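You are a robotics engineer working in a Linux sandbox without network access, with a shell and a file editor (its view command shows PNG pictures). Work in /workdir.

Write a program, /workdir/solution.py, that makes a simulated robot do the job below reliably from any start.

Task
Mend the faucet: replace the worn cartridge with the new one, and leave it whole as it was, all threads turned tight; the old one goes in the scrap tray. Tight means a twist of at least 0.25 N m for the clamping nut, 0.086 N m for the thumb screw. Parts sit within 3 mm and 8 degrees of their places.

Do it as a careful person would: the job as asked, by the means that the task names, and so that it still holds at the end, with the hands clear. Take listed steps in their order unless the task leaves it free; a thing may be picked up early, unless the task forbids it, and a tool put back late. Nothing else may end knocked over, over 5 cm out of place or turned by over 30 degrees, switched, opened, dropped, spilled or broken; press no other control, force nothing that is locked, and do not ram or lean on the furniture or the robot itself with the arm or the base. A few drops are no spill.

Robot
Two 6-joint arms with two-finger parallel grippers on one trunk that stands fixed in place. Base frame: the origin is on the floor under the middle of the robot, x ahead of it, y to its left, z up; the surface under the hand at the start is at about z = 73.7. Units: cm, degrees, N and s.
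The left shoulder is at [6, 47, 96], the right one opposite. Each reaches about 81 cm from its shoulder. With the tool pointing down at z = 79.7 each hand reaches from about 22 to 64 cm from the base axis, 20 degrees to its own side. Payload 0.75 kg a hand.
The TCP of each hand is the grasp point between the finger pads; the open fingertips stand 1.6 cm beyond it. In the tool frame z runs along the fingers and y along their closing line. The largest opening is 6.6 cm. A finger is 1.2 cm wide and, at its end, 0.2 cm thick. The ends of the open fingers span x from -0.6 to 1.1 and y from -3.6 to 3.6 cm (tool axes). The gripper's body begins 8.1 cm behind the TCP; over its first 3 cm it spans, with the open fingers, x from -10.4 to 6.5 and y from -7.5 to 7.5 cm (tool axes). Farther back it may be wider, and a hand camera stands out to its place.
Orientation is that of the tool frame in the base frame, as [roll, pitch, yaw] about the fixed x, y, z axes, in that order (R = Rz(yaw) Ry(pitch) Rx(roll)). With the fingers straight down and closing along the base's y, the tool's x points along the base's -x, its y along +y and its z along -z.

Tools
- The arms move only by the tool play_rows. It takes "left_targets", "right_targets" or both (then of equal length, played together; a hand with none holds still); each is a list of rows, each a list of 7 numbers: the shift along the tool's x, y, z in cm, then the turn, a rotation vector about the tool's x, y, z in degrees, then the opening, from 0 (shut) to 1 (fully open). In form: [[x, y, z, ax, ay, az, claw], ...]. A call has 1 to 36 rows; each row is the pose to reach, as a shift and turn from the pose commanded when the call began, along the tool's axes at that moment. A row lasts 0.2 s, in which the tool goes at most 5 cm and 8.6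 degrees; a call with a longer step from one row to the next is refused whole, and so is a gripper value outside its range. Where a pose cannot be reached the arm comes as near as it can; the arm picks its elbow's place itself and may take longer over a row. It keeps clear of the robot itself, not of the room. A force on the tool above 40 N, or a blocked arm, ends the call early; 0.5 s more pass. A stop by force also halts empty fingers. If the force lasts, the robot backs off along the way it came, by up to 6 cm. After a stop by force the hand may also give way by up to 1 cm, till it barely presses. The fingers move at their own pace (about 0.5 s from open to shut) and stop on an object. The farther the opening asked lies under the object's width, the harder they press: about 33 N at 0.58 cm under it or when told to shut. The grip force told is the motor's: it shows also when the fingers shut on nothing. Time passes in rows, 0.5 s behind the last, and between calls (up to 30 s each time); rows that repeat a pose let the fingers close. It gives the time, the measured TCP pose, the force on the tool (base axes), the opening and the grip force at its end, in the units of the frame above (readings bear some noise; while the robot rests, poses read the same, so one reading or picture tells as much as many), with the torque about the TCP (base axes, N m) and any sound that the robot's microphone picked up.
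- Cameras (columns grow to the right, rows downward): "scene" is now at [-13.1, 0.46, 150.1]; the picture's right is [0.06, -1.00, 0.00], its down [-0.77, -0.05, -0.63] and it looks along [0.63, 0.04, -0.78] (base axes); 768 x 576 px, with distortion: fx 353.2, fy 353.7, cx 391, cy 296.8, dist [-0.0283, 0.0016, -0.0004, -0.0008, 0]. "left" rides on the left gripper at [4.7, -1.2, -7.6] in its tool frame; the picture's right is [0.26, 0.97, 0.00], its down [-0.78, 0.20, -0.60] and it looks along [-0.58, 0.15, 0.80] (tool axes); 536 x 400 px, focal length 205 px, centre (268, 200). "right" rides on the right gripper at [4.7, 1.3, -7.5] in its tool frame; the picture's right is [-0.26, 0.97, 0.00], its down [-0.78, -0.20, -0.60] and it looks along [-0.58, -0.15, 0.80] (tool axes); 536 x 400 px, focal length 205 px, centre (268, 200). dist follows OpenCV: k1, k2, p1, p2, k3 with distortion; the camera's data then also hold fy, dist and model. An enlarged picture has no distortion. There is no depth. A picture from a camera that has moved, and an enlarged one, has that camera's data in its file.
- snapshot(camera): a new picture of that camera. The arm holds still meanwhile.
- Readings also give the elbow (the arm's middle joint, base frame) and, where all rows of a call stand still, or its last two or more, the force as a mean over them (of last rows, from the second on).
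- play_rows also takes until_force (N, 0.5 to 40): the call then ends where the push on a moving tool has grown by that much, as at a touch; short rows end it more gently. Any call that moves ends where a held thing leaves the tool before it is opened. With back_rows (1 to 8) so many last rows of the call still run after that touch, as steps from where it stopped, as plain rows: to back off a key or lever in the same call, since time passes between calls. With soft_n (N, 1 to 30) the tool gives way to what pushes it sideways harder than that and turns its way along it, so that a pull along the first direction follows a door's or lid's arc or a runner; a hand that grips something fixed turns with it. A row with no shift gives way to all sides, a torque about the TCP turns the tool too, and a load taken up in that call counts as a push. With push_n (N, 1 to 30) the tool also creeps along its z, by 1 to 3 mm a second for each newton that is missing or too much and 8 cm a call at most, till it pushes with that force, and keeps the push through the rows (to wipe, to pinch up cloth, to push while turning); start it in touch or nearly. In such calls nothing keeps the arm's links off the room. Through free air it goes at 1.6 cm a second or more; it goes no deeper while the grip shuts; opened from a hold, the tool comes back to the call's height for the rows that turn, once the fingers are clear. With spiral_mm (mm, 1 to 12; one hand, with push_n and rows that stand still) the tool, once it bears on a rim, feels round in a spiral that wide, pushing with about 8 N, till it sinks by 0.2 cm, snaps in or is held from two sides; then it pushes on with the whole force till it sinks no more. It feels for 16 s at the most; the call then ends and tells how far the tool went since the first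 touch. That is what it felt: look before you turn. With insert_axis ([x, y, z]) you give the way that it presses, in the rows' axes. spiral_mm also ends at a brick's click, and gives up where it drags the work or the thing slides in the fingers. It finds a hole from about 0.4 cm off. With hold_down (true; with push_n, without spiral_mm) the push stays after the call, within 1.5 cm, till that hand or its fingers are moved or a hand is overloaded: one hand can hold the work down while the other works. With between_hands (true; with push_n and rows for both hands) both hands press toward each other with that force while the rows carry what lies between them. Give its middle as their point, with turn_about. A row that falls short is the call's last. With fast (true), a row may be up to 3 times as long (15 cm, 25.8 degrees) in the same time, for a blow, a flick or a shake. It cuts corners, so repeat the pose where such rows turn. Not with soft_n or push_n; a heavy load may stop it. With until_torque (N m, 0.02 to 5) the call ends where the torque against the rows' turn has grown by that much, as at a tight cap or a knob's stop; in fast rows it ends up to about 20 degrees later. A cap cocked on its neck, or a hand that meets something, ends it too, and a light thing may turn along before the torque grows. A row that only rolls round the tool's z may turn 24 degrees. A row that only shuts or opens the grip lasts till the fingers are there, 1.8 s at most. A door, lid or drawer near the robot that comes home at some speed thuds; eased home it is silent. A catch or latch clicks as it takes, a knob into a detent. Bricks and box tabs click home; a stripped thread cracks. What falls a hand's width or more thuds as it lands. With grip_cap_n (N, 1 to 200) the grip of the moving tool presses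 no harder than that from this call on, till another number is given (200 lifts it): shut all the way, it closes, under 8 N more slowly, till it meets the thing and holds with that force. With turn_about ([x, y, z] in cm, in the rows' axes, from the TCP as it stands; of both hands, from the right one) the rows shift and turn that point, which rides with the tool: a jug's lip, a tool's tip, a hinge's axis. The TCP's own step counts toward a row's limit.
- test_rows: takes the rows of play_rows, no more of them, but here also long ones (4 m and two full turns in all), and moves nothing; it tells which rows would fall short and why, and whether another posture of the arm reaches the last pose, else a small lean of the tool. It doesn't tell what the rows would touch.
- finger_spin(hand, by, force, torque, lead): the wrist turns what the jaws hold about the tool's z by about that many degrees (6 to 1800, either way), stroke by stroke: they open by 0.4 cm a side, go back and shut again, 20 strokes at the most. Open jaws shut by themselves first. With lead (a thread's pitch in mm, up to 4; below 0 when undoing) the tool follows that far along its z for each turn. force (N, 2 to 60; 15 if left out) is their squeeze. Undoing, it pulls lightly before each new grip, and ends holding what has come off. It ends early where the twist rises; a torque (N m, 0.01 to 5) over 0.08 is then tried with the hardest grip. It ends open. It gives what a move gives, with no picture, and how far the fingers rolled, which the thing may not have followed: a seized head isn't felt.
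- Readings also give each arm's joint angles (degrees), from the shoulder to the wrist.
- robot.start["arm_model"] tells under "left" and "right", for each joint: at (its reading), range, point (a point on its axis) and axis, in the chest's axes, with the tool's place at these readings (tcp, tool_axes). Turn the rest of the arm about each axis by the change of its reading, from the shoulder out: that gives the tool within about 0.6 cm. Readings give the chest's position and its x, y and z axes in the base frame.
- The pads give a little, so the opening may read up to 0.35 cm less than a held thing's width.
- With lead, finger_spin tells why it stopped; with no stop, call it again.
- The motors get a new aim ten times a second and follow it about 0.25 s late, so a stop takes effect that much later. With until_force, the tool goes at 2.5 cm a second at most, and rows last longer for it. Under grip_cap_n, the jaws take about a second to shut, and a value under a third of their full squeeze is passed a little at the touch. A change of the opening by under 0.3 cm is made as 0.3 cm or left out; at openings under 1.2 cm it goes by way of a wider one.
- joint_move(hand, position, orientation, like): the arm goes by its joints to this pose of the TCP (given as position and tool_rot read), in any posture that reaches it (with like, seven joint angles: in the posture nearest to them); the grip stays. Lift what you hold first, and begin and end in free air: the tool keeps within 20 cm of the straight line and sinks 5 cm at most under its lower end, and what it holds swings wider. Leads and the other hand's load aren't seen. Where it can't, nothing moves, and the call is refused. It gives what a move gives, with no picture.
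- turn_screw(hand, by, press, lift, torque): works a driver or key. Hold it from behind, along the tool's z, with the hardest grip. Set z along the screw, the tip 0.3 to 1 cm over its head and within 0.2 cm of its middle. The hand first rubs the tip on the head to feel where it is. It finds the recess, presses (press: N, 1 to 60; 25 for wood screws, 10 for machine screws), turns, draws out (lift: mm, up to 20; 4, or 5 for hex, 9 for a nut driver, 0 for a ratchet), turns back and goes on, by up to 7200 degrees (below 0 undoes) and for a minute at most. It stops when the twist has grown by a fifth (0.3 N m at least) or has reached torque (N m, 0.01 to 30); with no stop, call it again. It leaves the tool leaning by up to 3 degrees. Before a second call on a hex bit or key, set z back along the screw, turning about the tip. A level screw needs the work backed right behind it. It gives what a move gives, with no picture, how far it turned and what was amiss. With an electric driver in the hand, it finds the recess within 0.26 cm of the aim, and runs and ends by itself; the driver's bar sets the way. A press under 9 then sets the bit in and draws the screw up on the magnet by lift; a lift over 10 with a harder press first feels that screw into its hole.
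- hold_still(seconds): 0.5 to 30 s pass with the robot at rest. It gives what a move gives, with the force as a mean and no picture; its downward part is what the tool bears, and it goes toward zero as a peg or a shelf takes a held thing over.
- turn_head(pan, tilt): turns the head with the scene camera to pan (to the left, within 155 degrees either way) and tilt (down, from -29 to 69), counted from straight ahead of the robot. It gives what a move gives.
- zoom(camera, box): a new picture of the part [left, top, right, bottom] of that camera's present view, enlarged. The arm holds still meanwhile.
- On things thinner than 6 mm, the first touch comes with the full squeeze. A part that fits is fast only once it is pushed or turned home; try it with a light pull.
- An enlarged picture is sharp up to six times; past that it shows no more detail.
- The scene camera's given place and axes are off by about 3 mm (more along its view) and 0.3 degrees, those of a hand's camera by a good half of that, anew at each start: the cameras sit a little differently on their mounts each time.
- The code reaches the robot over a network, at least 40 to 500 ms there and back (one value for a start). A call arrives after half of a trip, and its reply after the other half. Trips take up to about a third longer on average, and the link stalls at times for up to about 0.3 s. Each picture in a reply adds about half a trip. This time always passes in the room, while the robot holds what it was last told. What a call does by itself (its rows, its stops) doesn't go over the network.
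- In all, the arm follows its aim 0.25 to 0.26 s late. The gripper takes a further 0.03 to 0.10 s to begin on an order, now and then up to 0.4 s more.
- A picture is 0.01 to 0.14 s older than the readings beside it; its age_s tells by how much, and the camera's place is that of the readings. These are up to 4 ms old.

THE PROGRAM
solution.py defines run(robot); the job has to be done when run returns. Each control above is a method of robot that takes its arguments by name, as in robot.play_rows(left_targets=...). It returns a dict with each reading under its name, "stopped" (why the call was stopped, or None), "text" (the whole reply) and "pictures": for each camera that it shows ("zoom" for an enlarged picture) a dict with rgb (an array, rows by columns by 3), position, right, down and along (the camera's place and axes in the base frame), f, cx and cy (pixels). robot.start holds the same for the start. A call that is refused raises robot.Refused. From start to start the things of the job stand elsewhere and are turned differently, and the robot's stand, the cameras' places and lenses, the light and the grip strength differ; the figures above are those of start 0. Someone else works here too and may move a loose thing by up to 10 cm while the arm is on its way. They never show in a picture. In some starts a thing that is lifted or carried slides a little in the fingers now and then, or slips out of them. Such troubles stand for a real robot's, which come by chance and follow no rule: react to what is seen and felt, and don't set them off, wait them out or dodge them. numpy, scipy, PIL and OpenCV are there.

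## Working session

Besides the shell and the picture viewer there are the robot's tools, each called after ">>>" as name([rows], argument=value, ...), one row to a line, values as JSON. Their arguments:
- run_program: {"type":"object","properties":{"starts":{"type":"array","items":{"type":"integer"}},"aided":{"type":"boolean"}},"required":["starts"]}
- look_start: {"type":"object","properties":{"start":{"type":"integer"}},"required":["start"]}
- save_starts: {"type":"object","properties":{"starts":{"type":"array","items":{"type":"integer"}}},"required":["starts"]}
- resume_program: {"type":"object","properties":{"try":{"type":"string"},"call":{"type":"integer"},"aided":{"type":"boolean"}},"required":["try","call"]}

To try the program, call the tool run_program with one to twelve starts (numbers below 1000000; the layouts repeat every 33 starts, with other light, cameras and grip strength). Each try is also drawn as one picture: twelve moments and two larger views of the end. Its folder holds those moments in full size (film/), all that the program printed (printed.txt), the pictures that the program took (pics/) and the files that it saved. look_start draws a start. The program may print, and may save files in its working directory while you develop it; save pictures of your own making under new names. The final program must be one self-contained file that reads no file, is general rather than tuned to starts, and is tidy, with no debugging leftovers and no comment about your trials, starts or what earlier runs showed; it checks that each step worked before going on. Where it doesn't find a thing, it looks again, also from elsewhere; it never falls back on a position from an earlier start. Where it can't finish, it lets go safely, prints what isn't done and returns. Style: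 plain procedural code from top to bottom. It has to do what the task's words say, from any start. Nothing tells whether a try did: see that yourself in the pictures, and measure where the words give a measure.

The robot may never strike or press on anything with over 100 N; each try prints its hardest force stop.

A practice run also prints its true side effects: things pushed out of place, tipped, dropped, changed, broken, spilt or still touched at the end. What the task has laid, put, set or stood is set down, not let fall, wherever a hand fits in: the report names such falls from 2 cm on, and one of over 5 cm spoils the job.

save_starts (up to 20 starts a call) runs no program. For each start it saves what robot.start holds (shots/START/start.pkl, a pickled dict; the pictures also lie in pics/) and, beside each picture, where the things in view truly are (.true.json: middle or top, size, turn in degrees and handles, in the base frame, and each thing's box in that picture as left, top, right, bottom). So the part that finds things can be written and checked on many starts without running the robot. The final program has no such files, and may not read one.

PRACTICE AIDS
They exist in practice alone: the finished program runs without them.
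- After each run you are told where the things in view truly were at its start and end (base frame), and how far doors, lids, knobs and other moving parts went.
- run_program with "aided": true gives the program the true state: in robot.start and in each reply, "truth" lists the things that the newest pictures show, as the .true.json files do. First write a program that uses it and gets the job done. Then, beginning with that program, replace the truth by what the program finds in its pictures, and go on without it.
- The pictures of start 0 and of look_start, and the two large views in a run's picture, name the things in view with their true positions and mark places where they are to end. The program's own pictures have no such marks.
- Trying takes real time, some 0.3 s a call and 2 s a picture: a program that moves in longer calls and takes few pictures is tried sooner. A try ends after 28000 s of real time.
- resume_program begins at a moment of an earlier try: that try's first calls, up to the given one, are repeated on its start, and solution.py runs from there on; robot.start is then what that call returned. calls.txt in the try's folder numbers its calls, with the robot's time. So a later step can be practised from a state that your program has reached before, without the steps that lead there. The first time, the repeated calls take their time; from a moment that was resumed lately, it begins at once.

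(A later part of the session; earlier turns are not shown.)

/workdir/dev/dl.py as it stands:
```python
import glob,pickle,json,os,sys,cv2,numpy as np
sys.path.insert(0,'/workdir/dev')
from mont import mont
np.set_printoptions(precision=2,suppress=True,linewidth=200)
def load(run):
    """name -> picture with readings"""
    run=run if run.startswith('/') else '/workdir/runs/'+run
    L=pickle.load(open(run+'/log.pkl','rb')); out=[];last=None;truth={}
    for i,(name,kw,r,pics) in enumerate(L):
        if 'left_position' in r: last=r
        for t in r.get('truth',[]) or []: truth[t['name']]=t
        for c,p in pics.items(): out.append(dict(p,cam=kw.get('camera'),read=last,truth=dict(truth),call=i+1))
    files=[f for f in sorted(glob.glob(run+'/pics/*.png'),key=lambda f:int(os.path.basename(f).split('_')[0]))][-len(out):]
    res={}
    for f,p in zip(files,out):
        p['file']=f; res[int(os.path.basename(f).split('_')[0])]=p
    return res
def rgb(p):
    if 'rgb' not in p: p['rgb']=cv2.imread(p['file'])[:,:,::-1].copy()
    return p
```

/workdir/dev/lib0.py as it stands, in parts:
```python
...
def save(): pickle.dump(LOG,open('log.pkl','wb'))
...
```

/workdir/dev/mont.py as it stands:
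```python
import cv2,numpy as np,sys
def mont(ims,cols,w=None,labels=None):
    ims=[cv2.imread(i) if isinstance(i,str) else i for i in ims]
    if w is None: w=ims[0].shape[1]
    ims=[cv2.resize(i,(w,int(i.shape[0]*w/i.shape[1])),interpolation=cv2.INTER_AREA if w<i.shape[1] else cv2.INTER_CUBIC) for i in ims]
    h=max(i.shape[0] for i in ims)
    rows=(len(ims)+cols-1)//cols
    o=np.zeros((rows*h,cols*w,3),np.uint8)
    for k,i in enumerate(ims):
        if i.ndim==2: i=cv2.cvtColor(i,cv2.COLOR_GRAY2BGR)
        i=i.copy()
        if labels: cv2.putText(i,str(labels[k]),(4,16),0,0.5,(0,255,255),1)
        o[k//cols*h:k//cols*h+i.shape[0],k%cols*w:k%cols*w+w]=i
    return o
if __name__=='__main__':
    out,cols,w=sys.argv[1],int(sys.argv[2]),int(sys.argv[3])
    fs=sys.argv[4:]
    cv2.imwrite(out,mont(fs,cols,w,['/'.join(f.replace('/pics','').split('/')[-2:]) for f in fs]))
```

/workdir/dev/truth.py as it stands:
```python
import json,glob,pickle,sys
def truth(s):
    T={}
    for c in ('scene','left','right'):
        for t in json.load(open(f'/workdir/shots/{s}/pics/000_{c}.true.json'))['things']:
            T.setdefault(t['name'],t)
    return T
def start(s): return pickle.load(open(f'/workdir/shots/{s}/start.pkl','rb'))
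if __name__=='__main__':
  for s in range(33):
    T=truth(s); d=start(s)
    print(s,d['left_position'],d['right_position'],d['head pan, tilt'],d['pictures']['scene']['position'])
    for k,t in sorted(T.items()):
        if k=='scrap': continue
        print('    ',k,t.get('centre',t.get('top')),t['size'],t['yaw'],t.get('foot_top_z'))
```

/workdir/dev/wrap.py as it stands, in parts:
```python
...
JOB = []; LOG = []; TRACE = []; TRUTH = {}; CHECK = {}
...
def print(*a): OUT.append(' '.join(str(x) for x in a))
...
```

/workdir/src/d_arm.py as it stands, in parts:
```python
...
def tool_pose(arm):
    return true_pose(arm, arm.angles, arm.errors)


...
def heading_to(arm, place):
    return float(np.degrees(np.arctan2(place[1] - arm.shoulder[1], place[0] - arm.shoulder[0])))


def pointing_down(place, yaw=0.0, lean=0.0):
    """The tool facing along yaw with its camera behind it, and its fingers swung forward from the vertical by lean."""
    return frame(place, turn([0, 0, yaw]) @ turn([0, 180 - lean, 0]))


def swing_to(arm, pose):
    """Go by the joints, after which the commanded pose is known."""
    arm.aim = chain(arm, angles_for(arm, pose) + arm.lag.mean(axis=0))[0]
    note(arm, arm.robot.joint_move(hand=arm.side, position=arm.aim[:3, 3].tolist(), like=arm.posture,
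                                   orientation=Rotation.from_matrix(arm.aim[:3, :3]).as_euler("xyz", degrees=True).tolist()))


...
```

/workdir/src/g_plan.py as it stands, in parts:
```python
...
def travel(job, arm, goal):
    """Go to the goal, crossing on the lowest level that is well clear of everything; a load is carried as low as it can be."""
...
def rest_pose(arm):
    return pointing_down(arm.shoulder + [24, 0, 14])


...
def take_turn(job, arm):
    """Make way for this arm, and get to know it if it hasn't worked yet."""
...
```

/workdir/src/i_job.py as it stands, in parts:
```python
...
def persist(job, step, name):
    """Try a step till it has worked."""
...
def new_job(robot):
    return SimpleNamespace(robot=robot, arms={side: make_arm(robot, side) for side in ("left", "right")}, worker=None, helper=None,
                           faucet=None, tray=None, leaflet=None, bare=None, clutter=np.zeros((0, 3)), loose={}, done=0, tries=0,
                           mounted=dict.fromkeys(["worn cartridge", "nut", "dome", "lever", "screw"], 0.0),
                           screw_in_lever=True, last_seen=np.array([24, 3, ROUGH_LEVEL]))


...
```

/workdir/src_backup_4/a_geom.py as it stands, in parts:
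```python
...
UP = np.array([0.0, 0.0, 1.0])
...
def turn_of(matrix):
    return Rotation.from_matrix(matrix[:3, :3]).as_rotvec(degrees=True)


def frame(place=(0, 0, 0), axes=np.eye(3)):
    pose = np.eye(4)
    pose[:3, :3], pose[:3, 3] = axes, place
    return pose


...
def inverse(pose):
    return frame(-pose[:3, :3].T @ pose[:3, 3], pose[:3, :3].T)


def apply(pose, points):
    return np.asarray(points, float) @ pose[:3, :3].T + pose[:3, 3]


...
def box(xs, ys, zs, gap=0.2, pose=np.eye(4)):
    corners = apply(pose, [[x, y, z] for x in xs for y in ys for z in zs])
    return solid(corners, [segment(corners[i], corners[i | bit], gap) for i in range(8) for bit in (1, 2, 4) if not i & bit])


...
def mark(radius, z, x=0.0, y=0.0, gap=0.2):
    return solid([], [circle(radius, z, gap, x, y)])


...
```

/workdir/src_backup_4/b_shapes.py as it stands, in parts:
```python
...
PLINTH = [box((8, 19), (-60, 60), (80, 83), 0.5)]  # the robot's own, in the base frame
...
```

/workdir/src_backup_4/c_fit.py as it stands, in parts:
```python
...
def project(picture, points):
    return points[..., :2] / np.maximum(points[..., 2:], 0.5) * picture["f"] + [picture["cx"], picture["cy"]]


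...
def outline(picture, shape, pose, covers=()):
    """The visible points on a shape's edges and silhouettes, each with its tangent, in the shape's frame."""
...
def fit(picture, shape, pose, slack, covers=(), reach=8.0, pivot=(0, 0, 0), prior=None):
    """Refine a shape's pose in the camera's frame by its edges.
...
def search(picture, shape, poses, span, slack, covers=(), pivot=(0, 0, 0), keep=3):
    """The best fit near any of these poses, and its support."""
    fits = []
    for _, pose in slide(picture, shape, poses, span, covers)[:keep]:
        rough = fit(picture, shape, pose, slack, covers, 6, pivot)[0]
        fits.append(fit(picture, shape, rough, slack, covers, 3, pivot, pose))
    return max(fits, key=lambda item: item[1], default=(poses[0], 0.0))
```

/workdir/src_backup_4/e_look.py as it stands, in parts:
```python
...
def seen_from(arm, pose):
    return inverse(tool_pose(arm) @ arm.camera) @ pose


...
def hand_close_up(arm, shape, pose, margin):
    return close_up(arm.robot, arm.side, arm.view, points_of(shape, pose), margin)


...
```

```bash
cd /workdir && cat src/f_find.py | head -226
```

```text
# ---------------------------------------------------------------- finding things on the table

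ROUGH_LEVEL = 73.7
CELL = 0.5
GRID = np.dstack([*np.meshgrid(np.arange(12, 80, CELL), np.arange(-70, 80, CELL), indexing="ij"), np.zeros((136, 300))])


def at_places(cells, places):
    return sample(cells.astype(np.float32), ((places - GRID[0, 0]) / CELL)[..., 1::-1])


def pan_to(place):
    return float(np.degrees(np.arctan2(place[1], place[0] + 15)))


def scene_view(job, pan):
    """A view is a picture with its camera's name and pose, and the whole picture that it was cut from."""
    job.robot.turn_head(pan=pan, tilt=55)
    whole = job.robot.snapshot(camera="scene")["pictures"]["scene"]
    field = apply(upright(whole["position"] * [1, 1, 0], pan), [[x, y, ROUGH_LEVEL] for x in (35, 85) for y in (-50, 50)])
    picture = close_up(job.robot, "scene", whole, apply(inverse(camera_pose(whole)), field), 0)
    return SimpleNamespace(name="scene", picture=picture, camera=camera_pose(picture), whole=whole)


def hand_view(arm):
    picture = hand_picture(arm)
    return SimpleNamespace(name=arm.side, picture=picture, camera=tool_pose(arm) @ arm.camera, whole=picture)


def known_things(job):
    things = [(PLINTH, np.eye(4)), (faucet_shape(job.mounted), job.faucet), (TRAY, job.tray), (LEAFLET, job.leaflet)]
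    return [thing for thing in things if thing[1] is not None] + [(shape_of(job, name), pose) for name, pose in job.loose.items()]


def covers_in(job, view):
    covers = [(shape, inverse(view.camera) @ pose) for shape, pose in known_things(job)]
    return covers + (hand_covers(job, job.arms[view.name]) if view.name in job.arms else [])


def top_view(view, level, covers):
    """The log colour that the view shows at each cell of the grid on this level, and whether it sees that cell."""
    rgb = np.asarray(view.picture["rgb"], np.float32)
    clear = np.pad(np.ones(np.array(rgb.shape[:2]) - 2, np.uint8), 1)
    for shape, pose in covers:
        for piece in shape:
            corners = apply(pose, np.vstack([piece["corners"], piece["edges"][:, :3]]))
            if (corners[:, 2] > 0).sum() > 2:
                cv2.fillConvexPoly(clear, cv2.convexHull(project(view.picture, corners[corners[:, 2] > 0]).astype(np.int32)), 0)
    points = apply(inverse(view.camera), GRID + UP * level)
    pixels = project(view.picture, points) - 0.5
    seen = (sample(cv2.erode(clear, np.ones((5, 5))), pixels) > 0) & (points[..., 2] > 3)
    return np.log(sample(cv2.GaussianBlur(rgb, (0, 0), 1.2), pixels) + 5), seen


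def hues_against(colours, background):
    """Redness and blueness of each cell, against the usual hue of the background cells."""
    hues = colours[..., ::2] - colours[..., 1:2]
    return hues - np.median(hues[background], axis=0) if background.any() else hues * 0


def rectangles(vote, half, count):
    """The best places for a rectangle with positive votes within it and negative ones round it, as (score, pose)."""
    offsets = np.dstack(np.meshgrid(*[np.arange(-30, 31) * CELL] * 2, indexing="ij"))
    scores = []
    for yaw in range(0, 180, 5):
        outside = (abs(offsets @ turn([0, 0, yaw])[:2, :2]) - half).max(axis=2)
        inner, border = (cv2.filter2D(vote.astype(np.float32), -1, mask / (outside < 0).sum()) for mask in (outside < 0, abs(outside - 0.8) < 0.8))
        scores.append(np.where(inner > 0.18, inner - border, 0))
    yaws, scores = np.argmax(scores, axis=0) * 5, np.max(scores, axis=0)
    peaks = np.argwhere((scores == ndimage.maximum_filter(scores, 21)) & (scores > 0.25))
    return sorted([(scores[i, j], upright(GRID[i, j], yaws[i, j])) for i, j in peaks], key=lambda item: -item[0])[:count]


def slab_places(job, view):
    """Places where something like the stand's dark slab lies on the green table."""
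    colours, seen = top_view(view, ROUGH_LEVEL + 5.5, covers_in(job, view))
    green = seen & (colours[..., 1] - colours[..., 0] > 0.1) & (colours[..., 1] - colours[..., 2] > -0.12) & (np.linalg.norm(GRID, axis=2) < 60)
    if not green.any():
        return []
    redness, shade = hues_against(colours, green)[..., 0], colours[..., 1] - np.median(colours[green][:, 1])
    slab = (abs(redness - 0.43) < 0.24) & (abs(shade + 0.55) < 0.65)
    return [raised(pose, ROUGH_LEVEL) for _, pose in rectangles(seen * np.where(slab, 1, np.where(redness < 0.15, -1, -0.3)), (8, 10.3), 6)]


def find_faucet(job, view):
    shape, back = faucet_shape(job.mounted), inverse(view.camera)
    for rough in slab_places(job, view):
        picture = close_up(job.robot, view.name, view.whole, points_of(shape, back @ rough), 22)
        fits = []
        for side in (0, 90, 180, 270):
            guesses = [back @ rough @ upright(UP * height, side + yaw) for height in (-1, 1) for yaw in range(-22, 23, 2)]
            fits.append(search(picture, shape, guesses, 80, [3, 3, 3, 0.3, 0.3, 5], [(PLINTH, back)], (0, 0, 8), 2))
        levers = [fit(picture, SHAPE["lever"], pose @ frame(UP * SEAT["lever"]), [0.1, 0.1, 0.1, 1, 1, 1], reach=3)[1] for pose, _ in fits]
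        pose, support = fits[np.argmax(np.add(levers, [2 * support for _, support in fits]))]
        keep(picture, shape, pose, [], "faucet %.2f" % support); print("faucet", np.array([f[1] for f in fits]), np.array(levers))  # dev
        if support > 0.45:
            pose = view.camera @ pose
            return upright(apply(pose, UP * 8) - UP * 8, yaw_of(pose))
    return None


def on_level(view, pose, point, level):
    """A pose moved along the line of sight till this point of it lies on the level."""
    ray = point - view.camera[:3, 3]
    return frame(ray * (level - point[2]) / ray[2]) @ pose


def find_leaflet(job, view):
    faucet = inverse(view.camera) @ job.faucet
    poses = [faucet @ upright([x, y, 0], yaw) for x in (12, 20, 28) for y in range(-30, 31, 10) for yaw in range(-24, 25, 2)]
    pose, support = search(view.picture, LEAFLET, poses, 40, [5, 5, 5, 1, 1, 3], covers_in(job, view))
    pose = view.camera @ pose
    print("leaflet %.2f" % support)  # dev
    return on_level(view, upright(pose[:3, 3], yaw_of(pose)), pose[:3, 3], job.faucet[2, 3]) if support > 0.5 else None


def map_table(job, view):
    """Where the view shows bare table, and points round whatever else lies on it."""
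    colours, seen = top_view(view, job.faucet[2, 3], covers_in(job, view))
    usual = job.bare if job.bare is not None else np.linalg.norm(GRID[..., :2] - job.faucet[:2, 3], axis=2) < 28
    alike = np.linalg.norm(hues_against(colours, seen & usual), axis=2) < 0.17
    bare = ndimage.binary_opening(ndimage.median_filter(seen & alike, 3), iterations=2)
    other = ndimage.binary_opening(seen & ~bare, iterations=3)
    return bare, GRID[other & ndimage.binary_dilation(bare)] + UP * (job.faucet[2, 3] + 2.3)


def tray_votes(job, view):
    """For each cell: 1 where the view shows the tray's red, -1 where it shows the table."""
    colours, seen = top_view(view, job.faucet[2, 3] + 1.5, [cover for cover in covers_in(job, view) if cover[0] is not TRAY])
    red = seen & (colours[..., 0] - colours[..., 1] > 0.7) & (colours[..., 1] - colours[..., 2] < 0.35)
    return 1.0 * red - (seen & (np.linalg.norm(hues_against(colours, seen & job.bare & ~red), axis=2) < 0.2) & ~red)


def find_tray(job, view):
    for score, pose in rectangles(tray_votes(job, view) * table_area(job), (6.7, 5.2), 1):
        print("tray %.2f" % score, pose[:2, 3], yaw_of(pose))  # dev
        return raised(pose, job.faucet[2, 3])
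    return None


def within_tray(job, points, margin):
    return (abs(apply(inverse(job.tray), points)[..., :2]) < np.array([6.5, 5]) - margin).all(axis=-1)


def tray_is_there(job, view):
    votes = tray_votes(job, view)[within_tray(job, GRID, 1)]
    print("tray votes", (votes < 0).sum(), (votes > 0).sum(), len(votes))  # dev
    return (votes < 0).sum() <= 0.12 * (votes > 0).sum()


def table_area(job):
    """The cells over the table, with the strip that the robot's plinth hides from its head."""
    cells = np.argwhere(job.bare)
    hull = cv2.convexHull(np.vstack([cells, cells[cells[:, 0] < cells[:, 0].min() + 4] - [16, 0]])[:, ::-1].astype(np.int32))
    return cv2.fillConvexPoly(np.zeros(job.bare.shape, np.uint8), hull, 1) > 0


def odd_spots(job, view, name):
    """Places on the table, the stand and the tray where something small stands out, as (how much, place)."""
    spots, covers = [], covers_in(job, view)
    high_covers = [([piece for piece in shape if not any(piece is low for low in STAND[:3] + TRAY)], pose) for shape, pose in covers]
    for pose, height, half in ((job.faucet, 0, None), (job.faucet, 6.13, (7.5, 10)), (job.tray, 0.4, (6.5, 5))):
        level = pose[2, 3] + height
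        colours, seen = top_view(view, level + 1.2, high_covers if half else covers)
        if half:
            area = seen = seen & (abs(apply(inverse(pose), GRID)[..., :2]) < np.array(half) - 0.5).all(axis=2)
            hues = hues_against(colours, seen)
            odd = colours[..., 1] - (np.median(colours[seen][:, 1]) if seen.any() else 0) > 0.4
        else:
            area, hues = table_area(job), hues_against(colours, seen & job.bare)
            odd = np.linalg.norm(hues, axis=2) > 0.2
        mask = (seen & (hues[..., 1] > 0.3 if name == "new cartridge" else odd)).astype(np.float32)
        peaks = ndimage.gaussian_filter(mask, 2.2) - 1.3 * ndimage.gaussian_filter(mask, 7)
        found = np.argwhere((peaks == ndimage.maximum_filter(peaks, 9)) & (peaks > 0.05) & area)
        spots += [(peaks[i, j], GRID[i, j] + UP * level) for i, j in found]
    return spots


def resting_poses(name, place):
    """The poses in which a part can rest with its bulk over this place."""
    poses = []
    for tip, roll in RESTS[name]:
        for yaw in (0,) if name in ROUND and tip != 90 else range(0, 360, 15):
            pose = frame(axes=turn([0, 0, yaw]) @ turn([0, tip, 0]) @ turn([0, 0, roll]))
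            poses.append(frame(place - [*apply(pose, UP * 1.5)[:2], points_of(SHAPE[name], pose)[:, 2].min()]) @ pose)
    return poses


def perched_poses(job, name):
    """The poses in which a part can have come to rest on the faucet, short of its seat."""
    tips = [np.eye(3)] + [turn(15 * turn([0, 0, way])[0]) for way in range(0, 360, 45)]
    yaws = (0,) if name in ROUND else range(0, 360, 15)
    return [seat_of(job, name) @ frame(UP * height, tip) @ upright(0, yaw) for height in (1, 2.5, 4, 5.5) for tip in tips for yaw in yaws]


def match_part(job, view, name, poses):
    back = inverse(view.camera)
    poses, covers = [back @ pose for pose in poses], covers_in(job, view)
    picture = close_up(job.robot, view.name, view.whole, np.vstack([points_of(SHAPE[name], pose) for pose in poses]), 20)
    pose, support = search(picture, SHAPE[name], poses, 56, [1, 1, 1, 3, 3, 8], covers, (0, 0, 1.5), 6)
    support *= min(1, 0.3 + len(outline(picture, SHAPE[name], pose, covers)) / (len(outline(picture, SHAPE[name], pose)) + 1))
    keep(picture, SHAPE[name], pose, covers, "%s %.2f" % (name, support)); print("   match", name, "%.2f" % support, (view.camera @ pose)[:3, 3])  # dev
    return view.camera @ pose, support


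def find_part(job, view, name):
    """The pose of a loose part in this view, or None."""
    spots = sorted(odd_spots(job, view, name), key=lambda spot: length((spot[1] - job.last_seen)[:2]) / 150 - spot[0])
    print("   spots", [(round(float(a), 2), b) for a, b in spots[:8]])  # dev
    choices = [resting_poses(name, place) for _, place in spots[:8]]
    if fell_on_faucet(job):
        choices.append(perched_poses(job, name))
    best = (None, 0.48)
    for poses in choices:
        best = max(best, match_part(job, view, name, poses), key=lambda item: item[1])
        if best[1] > 0.6:
            break
    return best[0]


def fell_on_faucet(job):
    return length((job.last_seen - job.faucet[:3, 3])[:2]) < 7
```

```bash
cd /workdir && cat > dev/x21.py <<'EOF'
def main(robot):
    job = new_job(robot); JOB[:] = [job]
    for arm in job.arms.values(): swing_to(arm, rest_pose(arm))
    persist(job, survey, 'new cartridge')
    arm = job.worker; take_turn(job, arm)
    block = job.faucet @ frame([-14.9, 20.05, 0]); out = []
    shape = [box((-2.25, 2.25), (-3.5, 3.5), (0, 2.2))]
    for yaw, h in ((0, 8), (70, 6)):
        travel(job, arm, pointing_down(apply(block, UP * h), heading_to(arm, block[:3, 3]) + yaw))
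        p = hand_close_up(arm, shape, seen_from(arm, block), 15)
        out.append((p, seen_from(arm, block), tool_pose(arm) @ arm.camera))
    pickle.dump(out, open('block.pkl', 'wb'))
EOF
python3 dev/mk.py dev/x21.py; cat src/c_fit.py; sed -n 1,118p src/a_geom.py | grep -A12 "^def \(box\|lathe\|mark\|solid\|lifted\|levelled\)"
```

```text
# ---------------------------------------------------------------- fitting shapes to pictures

def camera_pose(picture):
    axes = np.column_stack([picture["right"], picture["down"], picture["along"]])
    return frame(picture["position"], Rotation.from_matrix(axes).as_matrix())


def project(picture, points):
    return points[..., :2] / np.maximum(points[..., 2:], 0.5) * picture["f"] + [picture["cx"], picture["cy"]]


def tones(picture, blur):
    """The picture on a log scale, where contrast doesn't depend on the light."""
    if ("tones", blur) not in picture:
        picture["tones", blur] = np.log(cv2.GaussianBlur(np.asarray(picture["rgb"], np.float32), (0, 0), blur) + 25)
    return picture["tones", blur]


def sample(image, pixels):
    flat = np.asarray(pixels, np.float32).reshape(-1, 2)
    padded = np.resize(flat, (len(flat) // 1000 + 1, 1000, 2))
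    values = cv2.remap(image, padded, None, cv2.INTER_LINEAR, borderMode=cv2.BORDER_REPLICATE)
    return values.reshape(-1, *image.shape[2:])[:len(flat)].reshape(*pixels.shape[:-1], *image.shape[2:])


def hidden(points, bodies):
    """Which of these points lie behind or in the bodies, given as (shape, pose); all in the camera's frame."""
    result = np.zeros(len(points), bool)
    for shape, pose in bodies:
        back = inverse(pose)
        eye, rays = back[:3, 3], points @ back[:3, :3].T
        for piece in shape:
            if piece["planes"] is not None:
                normals = piece["planes"][:, :3]
                rate = rays @ normals.T + 1e-12
                crossing = -(normals @ eye + piece["planes"][:, 3] + 0.02) / rate
                enters = np.where(rate < 0, crossing, 0).max(axis=1)
                leaves = np.where(rate > 0, crossing, 1).min(axis=1)
                result |= np.maximum(enters, 0) < np.minimum(leaves, 1)
    return result


def outline(picture, shape, pose, covers=()):
    """The visible points on a shape's edges and silhouettes, each with its tangent, in the shape's frame."""
    eye = inverse(pose)[:3, 3]
    edges = []
    for piece in shape:
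        edges.append(piece["edges"])
        for (r0, z0), (r1, z1) in zip(piece["profile"], piece["profile"][1:]):
            cosine = ((z1 - z0) * r0 + (r0 - r1) * (z0 - eye[2])) / ((z1 - z0) * np.hypot(*eye[:2]) + 1e-9)
            if abs(cosine) < 1:
                for a in np.arctan2(eye[1], eye[0]) + np.arccos(cosine) * np.array([-1, 1]):
                    c, s = np.cos(a), np.sin(a)
                    edges.append(segment([r0 * c, r0 * s, z0], [r1 * c, r1 * s, z1], piece["gap"]))
    edges = np.vstack(edges)
    points = apply(pose, edges[:, :3])
    pixels = project(picture, points)
    inside = (points[:, 2] > 1) & (pixels > 3).all(axis=1) & (pixels < np.array(picture["rgb"].shape[1::-1]) - 4).all(axis=1)
    return edges[inside & ~hidden(points, [(shape, pose), *covers])]


def edge_pixels(picture, edges, pose):
    pixels = project(picture, apply(pose, edges[:, :3]))
    along = project(picture, apply(pose, edges[:, :3] + 0.01 * edges[:, 3:])) - pixels
    along /= np.linalg.norm(along, axis=1, keepdims=True) + 1e-12
    return pixels - 0.5, along[:, ::-1] * [1, -1]


def edge_candidates(picture, pixels, normals, reach):
    """Where along each normal the picture has an edge (pixels), and how clear it is (0 to 1)."""
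    steps = np.arange(-reach - 2, reach + 3)
    lines = pixels[:, None] + normals[:, None] * steps[None, :, None]
    aside = (normals[:, ::-1] * [1, -1])[:, None]
    colours = np.exp(np.mean([sample(tones(picture, 0.8), lines + k * aside) for k in (-3, -1.5, 0, 1.5, 3)], axis=0))
    slope = np.linalg.norm(colours[:, 2:] - colours[:, :-2], axis=2)
    before, here, after = slope[:, :-2], slope[:, 1:-1], slope[:, 2:]
    peak = (here > before) & (here >= after)
    offsets = steps[2:-2] + np.where(peak, 0.5 * (before - after) / np.minimum(before - 2 * here + after, -1e-6), 0)
    contrast = (here / colours[:, 2:-2].mean(axis=2)) ** 2
    return offsets, np.where(peak, contrast / (contrast + 0.12 ** 2), 0)


def fit(picture, shape, pose, slack, covers=(), reach=8.0, pivot=(0, 0, 0), prior=None):
    """Refine a shape's pose in the camera's frame by its edges.

    slack tells how far the pose may lie from the prior: shifts along and turns about the shape's axes at the pivot.
    Gives the pose and the share of the visible edges that the picture bears out.
    """
    prior = pose if prior is None else prior
    centre = frame(pivot)
    stiffness = 1 / np.r_[slack[:3], np.radians(slack[3:])] ** 2
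    support = 0.0
    for width in np.geomspace(max(reach / 2, 1.0), 1.0, 5):
        edges = outline(picture, shape, pose, covers)
        if len(edges) < 12:
            return pose, 0.0
        anchors, normals = edge_pixels(picture, edges, pose)
        offsets, clarity = edge_candidates(picture, anchors, normals, int(2.5 * width + 1))
        rows = np.arange(len(edges))
        for _ in range(4):
            points = apply(pose, edges[:, :3])
            gaps = offsets - ((project(picture, points) - 0.5 - anchors) * normals).sum(axis=1)[:, None]
            likely = clarity * np.exp(-0.5 * (gaps / width) ** 2)
            best = likely.argmax(axis=1)
            gap, support = gaps[rows, best], float(likely[rows, best].mean())
            weight = likely[rows, best] / (2 * width) ** 2
            pull = np.column_stack([normals, -(normals * points[:, :2]).sum(axis=1) / points[:, 2]]) * picture["f"] / points[:, 2:]
            pull = pull @ pose[:3, :3]
            jacobian = np.hstack([pull, np.cross(edges[:, :3] - pivot, pull)])
            away = inverse(prior @ centre) @ pose @ centre
            away = np.r_[away[:3, 3], np.radians(turn_of(away))]
            step = np.linalg.solve(jacobian.T * weight @ jacobian + np.diag(stiffness), jacobian.T @ (weight * gap) - stiffness * away)
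            pose = pose @ centre @ frame(step[:3], turn(np.degrees(step[3:]))) @ inverse(centre)
    return pose, support


def edge_map(picture, blur):
    """How clear an edge each pixel has, for each of eight directions of its normal."""
    if ("edges", blur) not in picture:
        image = tones(picture, blur)
        dx, dy = (cv2.Sobel(image, cv2.CV_32F, i, 1 - i) * blur / 4 for i in (1, 0))
        xx, xy, yy = (dx * dx).sum(axis=2), (dx * dy).sum(axis=2), (dy * dy).sum(axis=2)
        layers = []
        for a in np.arange(8) * np.pi / 8:
            power = np.maximum((xx - yy) * np.float32(np.cos(2 * a)) + xy * np.float32(2 * np.sin(2 * a)), 0)
            layers.append(np.pad((power / (xx + yy + 0.1 ** 2))[1:-1, 1:-1] ** 2, 1))
        picture["edges", blur] = np.array(layers)
    return picture["edges", blur]


def slide(picture, shape, poses, span, covers=(), blur=2.0):
    """Slide each pose's outline up to span pixels over the picture; gives (score, pose at its best place), best first."""
    layers = edge_map(picture, blur)
    shifts = np.arange(-int(span / blur), int(span / blur) + 1) * int(blur)
    found = []
    for pose in poses:
        edges = outline(picture, shape, pose, covers)
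        if len(edges) < 12:
            continue
        pixels, normals = edge_pixels(picture, edges[::1 + len(edges) // 250], pose)
        layer = np.round(np.arctan2(normals[:, 1], normals[:, 0]) * 8 / np.pi).astype(int) % 8
        columns = np.clip(np.round(pixels[:, :1]).astype(int) + shifts, 0, layers.shape[2] - 1)
        rows = np.clip(np.round(pixels[:, 1:]).astype(int) + shifts, 0, layers.shape[1] - 1)
        scores = layers[layer[:, None, None], rows[:, :, None], columns[:, None, :]].mean(axis=0)
        row, column = np.unravel_index(scores.argmax(), scores.shape)
        middle = pixels.mean(axis=0) - [picture["cx"], picture["cy"]]
        a, b = np.r_[middle, picture["f"]], np.r_[middle + shifts[[column, row]], picture["f"]]
        axis = np.cross(a, b)
        swing = turn(axis / (length(axis) + 1e-9) * np.degrees(np.arctan2(length(axis), a @ b)))
        found.append((float(scores.max()), frame(axes=swing) @ pose))
    return sorted(found, key=lambda item: -item[0])


def search(picture, shape, poses, span, slack, covers=(), pivot=(0, 0, 0), keep=3):
    """The best fit near any of these poses, and its support."""
    fits = []
    for _, pose in slide(picture, shape, poses, span, covers)[:keep]:
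        rough = fit(picture, shape, pose, slack, covers, 6, pivot)[0]
        fits.append(fit(picture, shape, rough, slack, covers, 3, pivot, pose))
    return max(fits, key=lambda item: item[1], default=(poses[0], 0.0))
def levelled(pose, height):
    """A pose that is nearly upright made quite so, about the point at this height on its axis."""
    return upright(apply(pose, UP * height) - UP * height, yaw_of(pose)) if tilt_of(pose) < 7 else pose


def wrap(angle, period=360.0):
    return (angle + period / 2) % period - period / 2


def length(vector):
    return float(np.linalg.norm(vector))


--
def solid(corners, edges=(), profile=(), gap=0.2):
    corners = np.asarray(corners, float).reshape(-1, 3)
    planes = np.unique(ConvexHull(corners).equations.round(5), axis=0) if len(corners) else None
    return {"corners": corners, "planes": planes, "edges": np.vstack([np.zeros((0, 6)), *edges]), "profile": profile, "gap": gap}


def box(xs, ys, zs, gap=0.2, pose=np.eye(4)):
    corners = apply(pose, [[x, y, z] for x in xs for y in ys for z in zs])
    return solid(corners, [segment(corners[i], corners[i | bit], gap) for i in range(8) for bit in (1, 2, 4) if not i & bit])


def lathe(profile, creases=None, gap=0.2):
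    rims = profile if creases is None else [profile[i] for i in creases]
    corners = np.vstack([circle(r, z, r / 4)[:, :3] for r, z in profile])
    return solid(corners, [circle(r, z, gap) for r, z in rims], profile, gap)


def mark(radius, z, x=0.0, y=0.0, gap=0.2):
    return solid([], [circle(radius, z, gap, x, y)])


def lifted(shape, z):
    return [dict(piece, corners=piece["corners"] + UP * z, edges=piece["edges"] + [0, 0, z, 0, 0, 0],
                 planes=None if piece["planes"] is None else piece["planes"] @ frame(-UP * z),
                 profile=[(r, h + z) for r, h in piece["profile"]]) for piece in shape]
```

>>> run_program(starts=[42,39,26], aided=true)

```text
start 42: the program ran to its end; ended at 44 s after 23 calls; force stops 0; side effects: none; picture: runs/047_start42/film.png
truly, at the start (base frame, cm): new cartridge middle [41.6, 0.9, 76.7], turned -126.0 degrees; faucet lever middle [38.1, 15.0, 92.1], turned -87.0 degrees; dome shroud middle [41.4, 15.1, 88.6], turned -87.0 degrees; thumb screw middle [41.4, 15.1, 93.1], turned -87.0 degrees; scrap top [41.0, -16.9, 73.8], turned 3.0 degrees; scrap tray middle [41.0, -16.9, 74.8], turned 3.0 degrees; drilled block middle [25.5, 34.4, 74.5], turned -87.0 degrees
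truly, at the end (base frame, cm): new cartridge middle [41.6, 0.9, 76.7], turned -126.0 degrees; faucet lever middle [38.1, 15.0, 92.1], turned -87.0 degrees; dome shroud middle [41.4, 15.1, 88.6], turned -87.0 degrees; thumb screw middle [41.4, 15.1, 93.1], turned -87.0 degrees; scrap top [41.0, -16.9, 73.8], turned 3.0 degrees; drilled block middle [25.5, 34.4, 74.5], turned -87.0 degrees; dehumidifier switch middle [51.9, -45.4, 72.6], turned to -0.0 degrees (shut 0.0, open 50.0)
truly, parts that move: dehumidifier switch turns from 0 (shut) to 50 (open) degrees: -0 at the start, -0 to -0 on the way, -0 at the end
calls 23 pictures 13 real 42 s

start 39: the program ran to its end; ended at 40 s after 23 calls; force stops 0; side effects: none; picture: runs/047_start39/film.png
truly, at the start (base frame, cm): new cartridge middle [38.8, -5.7, 77.2], turned 153.0 degrees; faucet lever middle [41.8, 6.2, 92.7], turned -104.0 degrees; dome shroud middle [45.0, 5.4, 89.1], turned -104.0 degrees; thumb screw middle [45.0, 5.4, 93.6], turned -104.0 degrees; scrap top [32.6, -18.7, 74.3], turned -52.0 degrees; scrap tray middle [32.6, -18.7, 75.3], turned -52.0 degrees; drilled block middle [35.4, 28.5, 75.0], turned -104.0 degrees
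truly, at the end (base frame, cm): new cartridge middle [38.8, -5.7, 77.2], turned 153.0 degrees; faucet lever middle [41.8, 6.2, 92.7], turned -104.0 degrees; dome shroud middle [45.0, 5.4, 89.1], turned -104.0 degrees; thumb screw middle [45.0, 5.4, 93.6], turned -104.0 degrees; scrap top [32.6, -18.7, 74.3], turned -52.0 degrees; drilled block middle [35.4, 28.5, 75.0], turned -104.0 degrees; dehumidifier switch middle [37.1, -55.6, 73.1], turned to -0.0 degrees (shut 0.0, open 50.0)
truly, parts that move: dehumidifier switch turns from 0 (shut) to 50 (open) degrees: -0 at the start, -0 to -0 on the way, -0 at the end
calls 23 pictures 13 real 41 s

start 26: the program ran to its end; ended at 35 s after 23 calls; force stops 0; side effects: none; picture: runs/047_start26/film.png
truly, at the start (base frame, cm): new cartridge middle [31.4, 3.0, 78.1], turned 100.0 degrees; faucet lever middle [34.5, 23.0, 93.6], turned -83.0 degrees; dome shroud middle [37.8, 23.4, 90.0], turned -83.0 degrees; thumb screw middle [37.8, 23.4, 94.5], turned -83.0 degrees; scrap top [39.6, -8.6, 75.2], turned 7.0 degrees; drilled block middle [20.5, 41.5, 75.9], turned -83.0 degrees
truly, at the end (base frame, cm): new cartridge middle [31.4, 3.0, 78.1], turned 100.0 degrees; faucet lever middle [34.5, 23.0, 93.6], turned -83.0 degrees; dome shroud middle [37.8, 23.4, 90.0], turned -83.0 degrees; thumb screw middle [37.8, 23.4, 94.5], turned -83.0 degrees; scrap top [39.6, -8.6, 75.2], turned 7.0 degrees; drilled block middle [20.5, 41.5, 75.9], turned -83.0 degrees
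truly, parts that move: dehumidifier switch turns from 0 (shut) to 50 (open) degrees: -0 at the start, -0 to -0 on the way, -0 at the end
calls 23 pictures 13 real 41 s
```

```bash
cd /workdir && python3 -c "
from PIL import Image
import glob,pickle,numpy as np
W=Image.new('RGB',(536*3,800))
for i,s in enumerate((42,39,26)):
    for j,(p,_,_) in enumerate(pickle.load(open('runs/047_start%d/block.pkl'%s,'rb'))):
        W.paste(Image.fromarray(np.uint8(p['rgb'])),(536*i,400*j))
W.save('tmp/a.png')"
```

```text
(no output)
```

View /workdir/tmp/a.png

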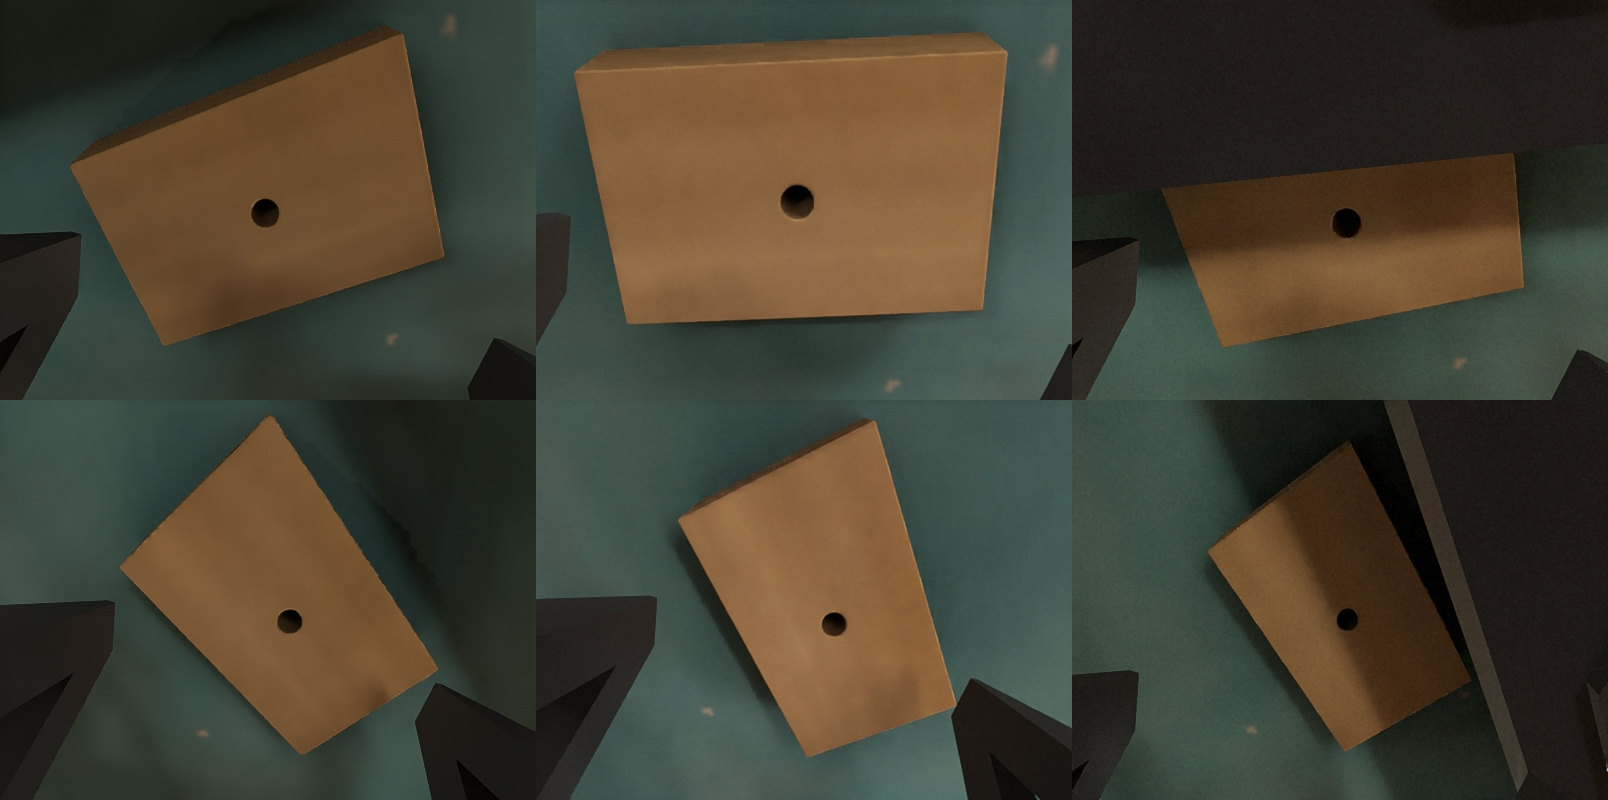

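```bash
cd /workdir && cat dev/all.py | head -20; cat > dev/b1.py <<'EOF'
exec(open('/workdir/dev/all.py').read())
import pickle
from PIL import Image, ImageDraw
P=[x for s in (42,39,26) for x in pickle.load(open('runs/047_start%d/block.pkl'%s,'rb'))]
W=Image.new('RGB',(536*3,800))
for k,(p,g,cam) in enumerate(P):
    sh=[box((-2.25, 2.25), (-3.5, 3.5), (0, 2.2))]
    cov=[(PLINTH,inverse(cam))]
    pose,s=search(p,sh,[g],60,[1,1,.5,1.5,1.5,10],cov,(0,0,2))
    rs=[fit(p,[mark(r,2.2,gap=.03)],pose,[.05,.05,.001,.01,.01,.01],reach=3) for r in np.arange(.27,.37,.01)]
    b=int(np.argmax([r[1] for r in rs]))
    print('%.2f'%s,(inverse(g)@pose)[:3,3].round(2),turn_of(inverse(g)@pose).round(1),'r %.2f'%(.27+.01*b),(inverse(pose)@rs[b][0])[:2,3].round(3),'cam',cam[:3,3].round(1))
    im=Image.fromarray(np.uint8(p['rgb'])); d=ImageDraw.Draw(im)
    for u,v in project(p,apply(pose,outline(p,sh,pose,cov)[:,:3])): d.ellipse([u-1,v-1,u+1,v+1],fill='lime')
    for u,v in project(p,apply(inverse(cam),PLINTH[0]['edges'][:,:3])): d.ellipse([u-2,v-2,u+2,v+2],fill='red')
    W.paste(im,(536*(k//2),400*(k%2)))
W.crop((536,0,1608,800)).save('tmp/a.png')
def ray(k,u,v):
    p,g,cam=P[k]; d=cam[:3,:3]@[(u-p['cx'])/p['f'],(v-p['cy'])/p['f'],1]
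    print(k,[(z,round(cam[0,3]+d[0]/d[2]*(z-cam[2,3]),2)) for z in (78,80,82,84)])
ray(4,200,176); ray(5,380,200); ray(5,405,200)
EOF
python3 dev/b1.py
```

```text
import glob,sys
sys.path.insert(0,'/workdir/dev')
TRACE=[]
for f in sorted(glob.glob('/workdir/src/*.py')): exec(compile(open(f).read(),f,'exec'))
from dl import load,rgb
from truth import truth,start
import pickle,time,os
from mont import mont
def draw(p,items,scale=2,gain=1.3):
    im=cv2.resize(cv2.convertScaleAbs(p['rgb'][:,:,::-1],alpha=gain),None,fx=scale,fy=scale,interpolation=cv2.INTER_CUBIC)
    for shape,pose,covers,col in items:
        e=outline(p,shape,pose,covers)
        for u in project(p,apply(pose,e[:,:3])): cv2.circle(im,tuple(int(round(x*16)) for x in (u*scale-.5)),14,col,-1,cv2.LINE_AA,4)
    return im
def sheet(ims,out,cols=3,width=640):
    ims=[cv2.resize(i,(width,int(width*.75)),interpolation=cv2.INTER_AREA) for i in ims]
    while len(ims)%cols: ims.append(ims[0]*0)
    cv2.imwrite(out,np.vstack([np.hstack(ims[i:i+cols]) for i in range(0,len(ims),cols)]))
def label(im,t): cv2.putText(im,t,(5,22),0,.7,(0,255,255),2); return im
def readpose(r,h): return frame(r[h+'_position'],Rotation.from_euler('xyz',r[h+'_tool_rot'],degrees=True).as_matrix())
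0.86 [-0.45 -0.13  0.15] [-0.5 -0.1  0. ] r 0.30 [ 0.   -0.01] cam [21.6 36.1 88.9]
0.88 [-0.47 -0.14  0.13] [ 0.4 -0.2 -0. ] r 0.30 [0.01 0.01] cam [23.4 30.9 86.8]
0.84 [-0.43 -0.18  0.05] [-0.3 -0.4  0.1] r 0.30 [ 0. -0.] cam [31.  30.2 89.3]
0.85 [-0.48 -0.18  0.07] [-0.   0.2  0.2] r 0.30 [-0.    0.01] cam [32.8 24.9 86.9]
0.91 [-0.12 -0.07  0.05] [-0.2  0.2  0.1] r 0.30 [ 0.01 -0.01] cam [15.6 42.2 91.2]
0.85 [-0.11 -0.13  0.11] [-0.   0.2  0.2] r 0.30 [ 0.01 -0.  ] cam [18.6 36.8 94.9]
4 [(78, np.float64(19.18)), (80, np.float64(18.63)), (82, np.float64(18.08)), (84, np.float64(17.53))]
5 [(78, np.float64(17.74)), (80, np.float64(17.84)), (82, np.float64(17.94)), (84, np.float64(18.04))]
5 [(78, np.float64(17.15)), (80, np.float64(17.32)), (82, np.float64(17.49)), (84, np.float64(17.66))]
```

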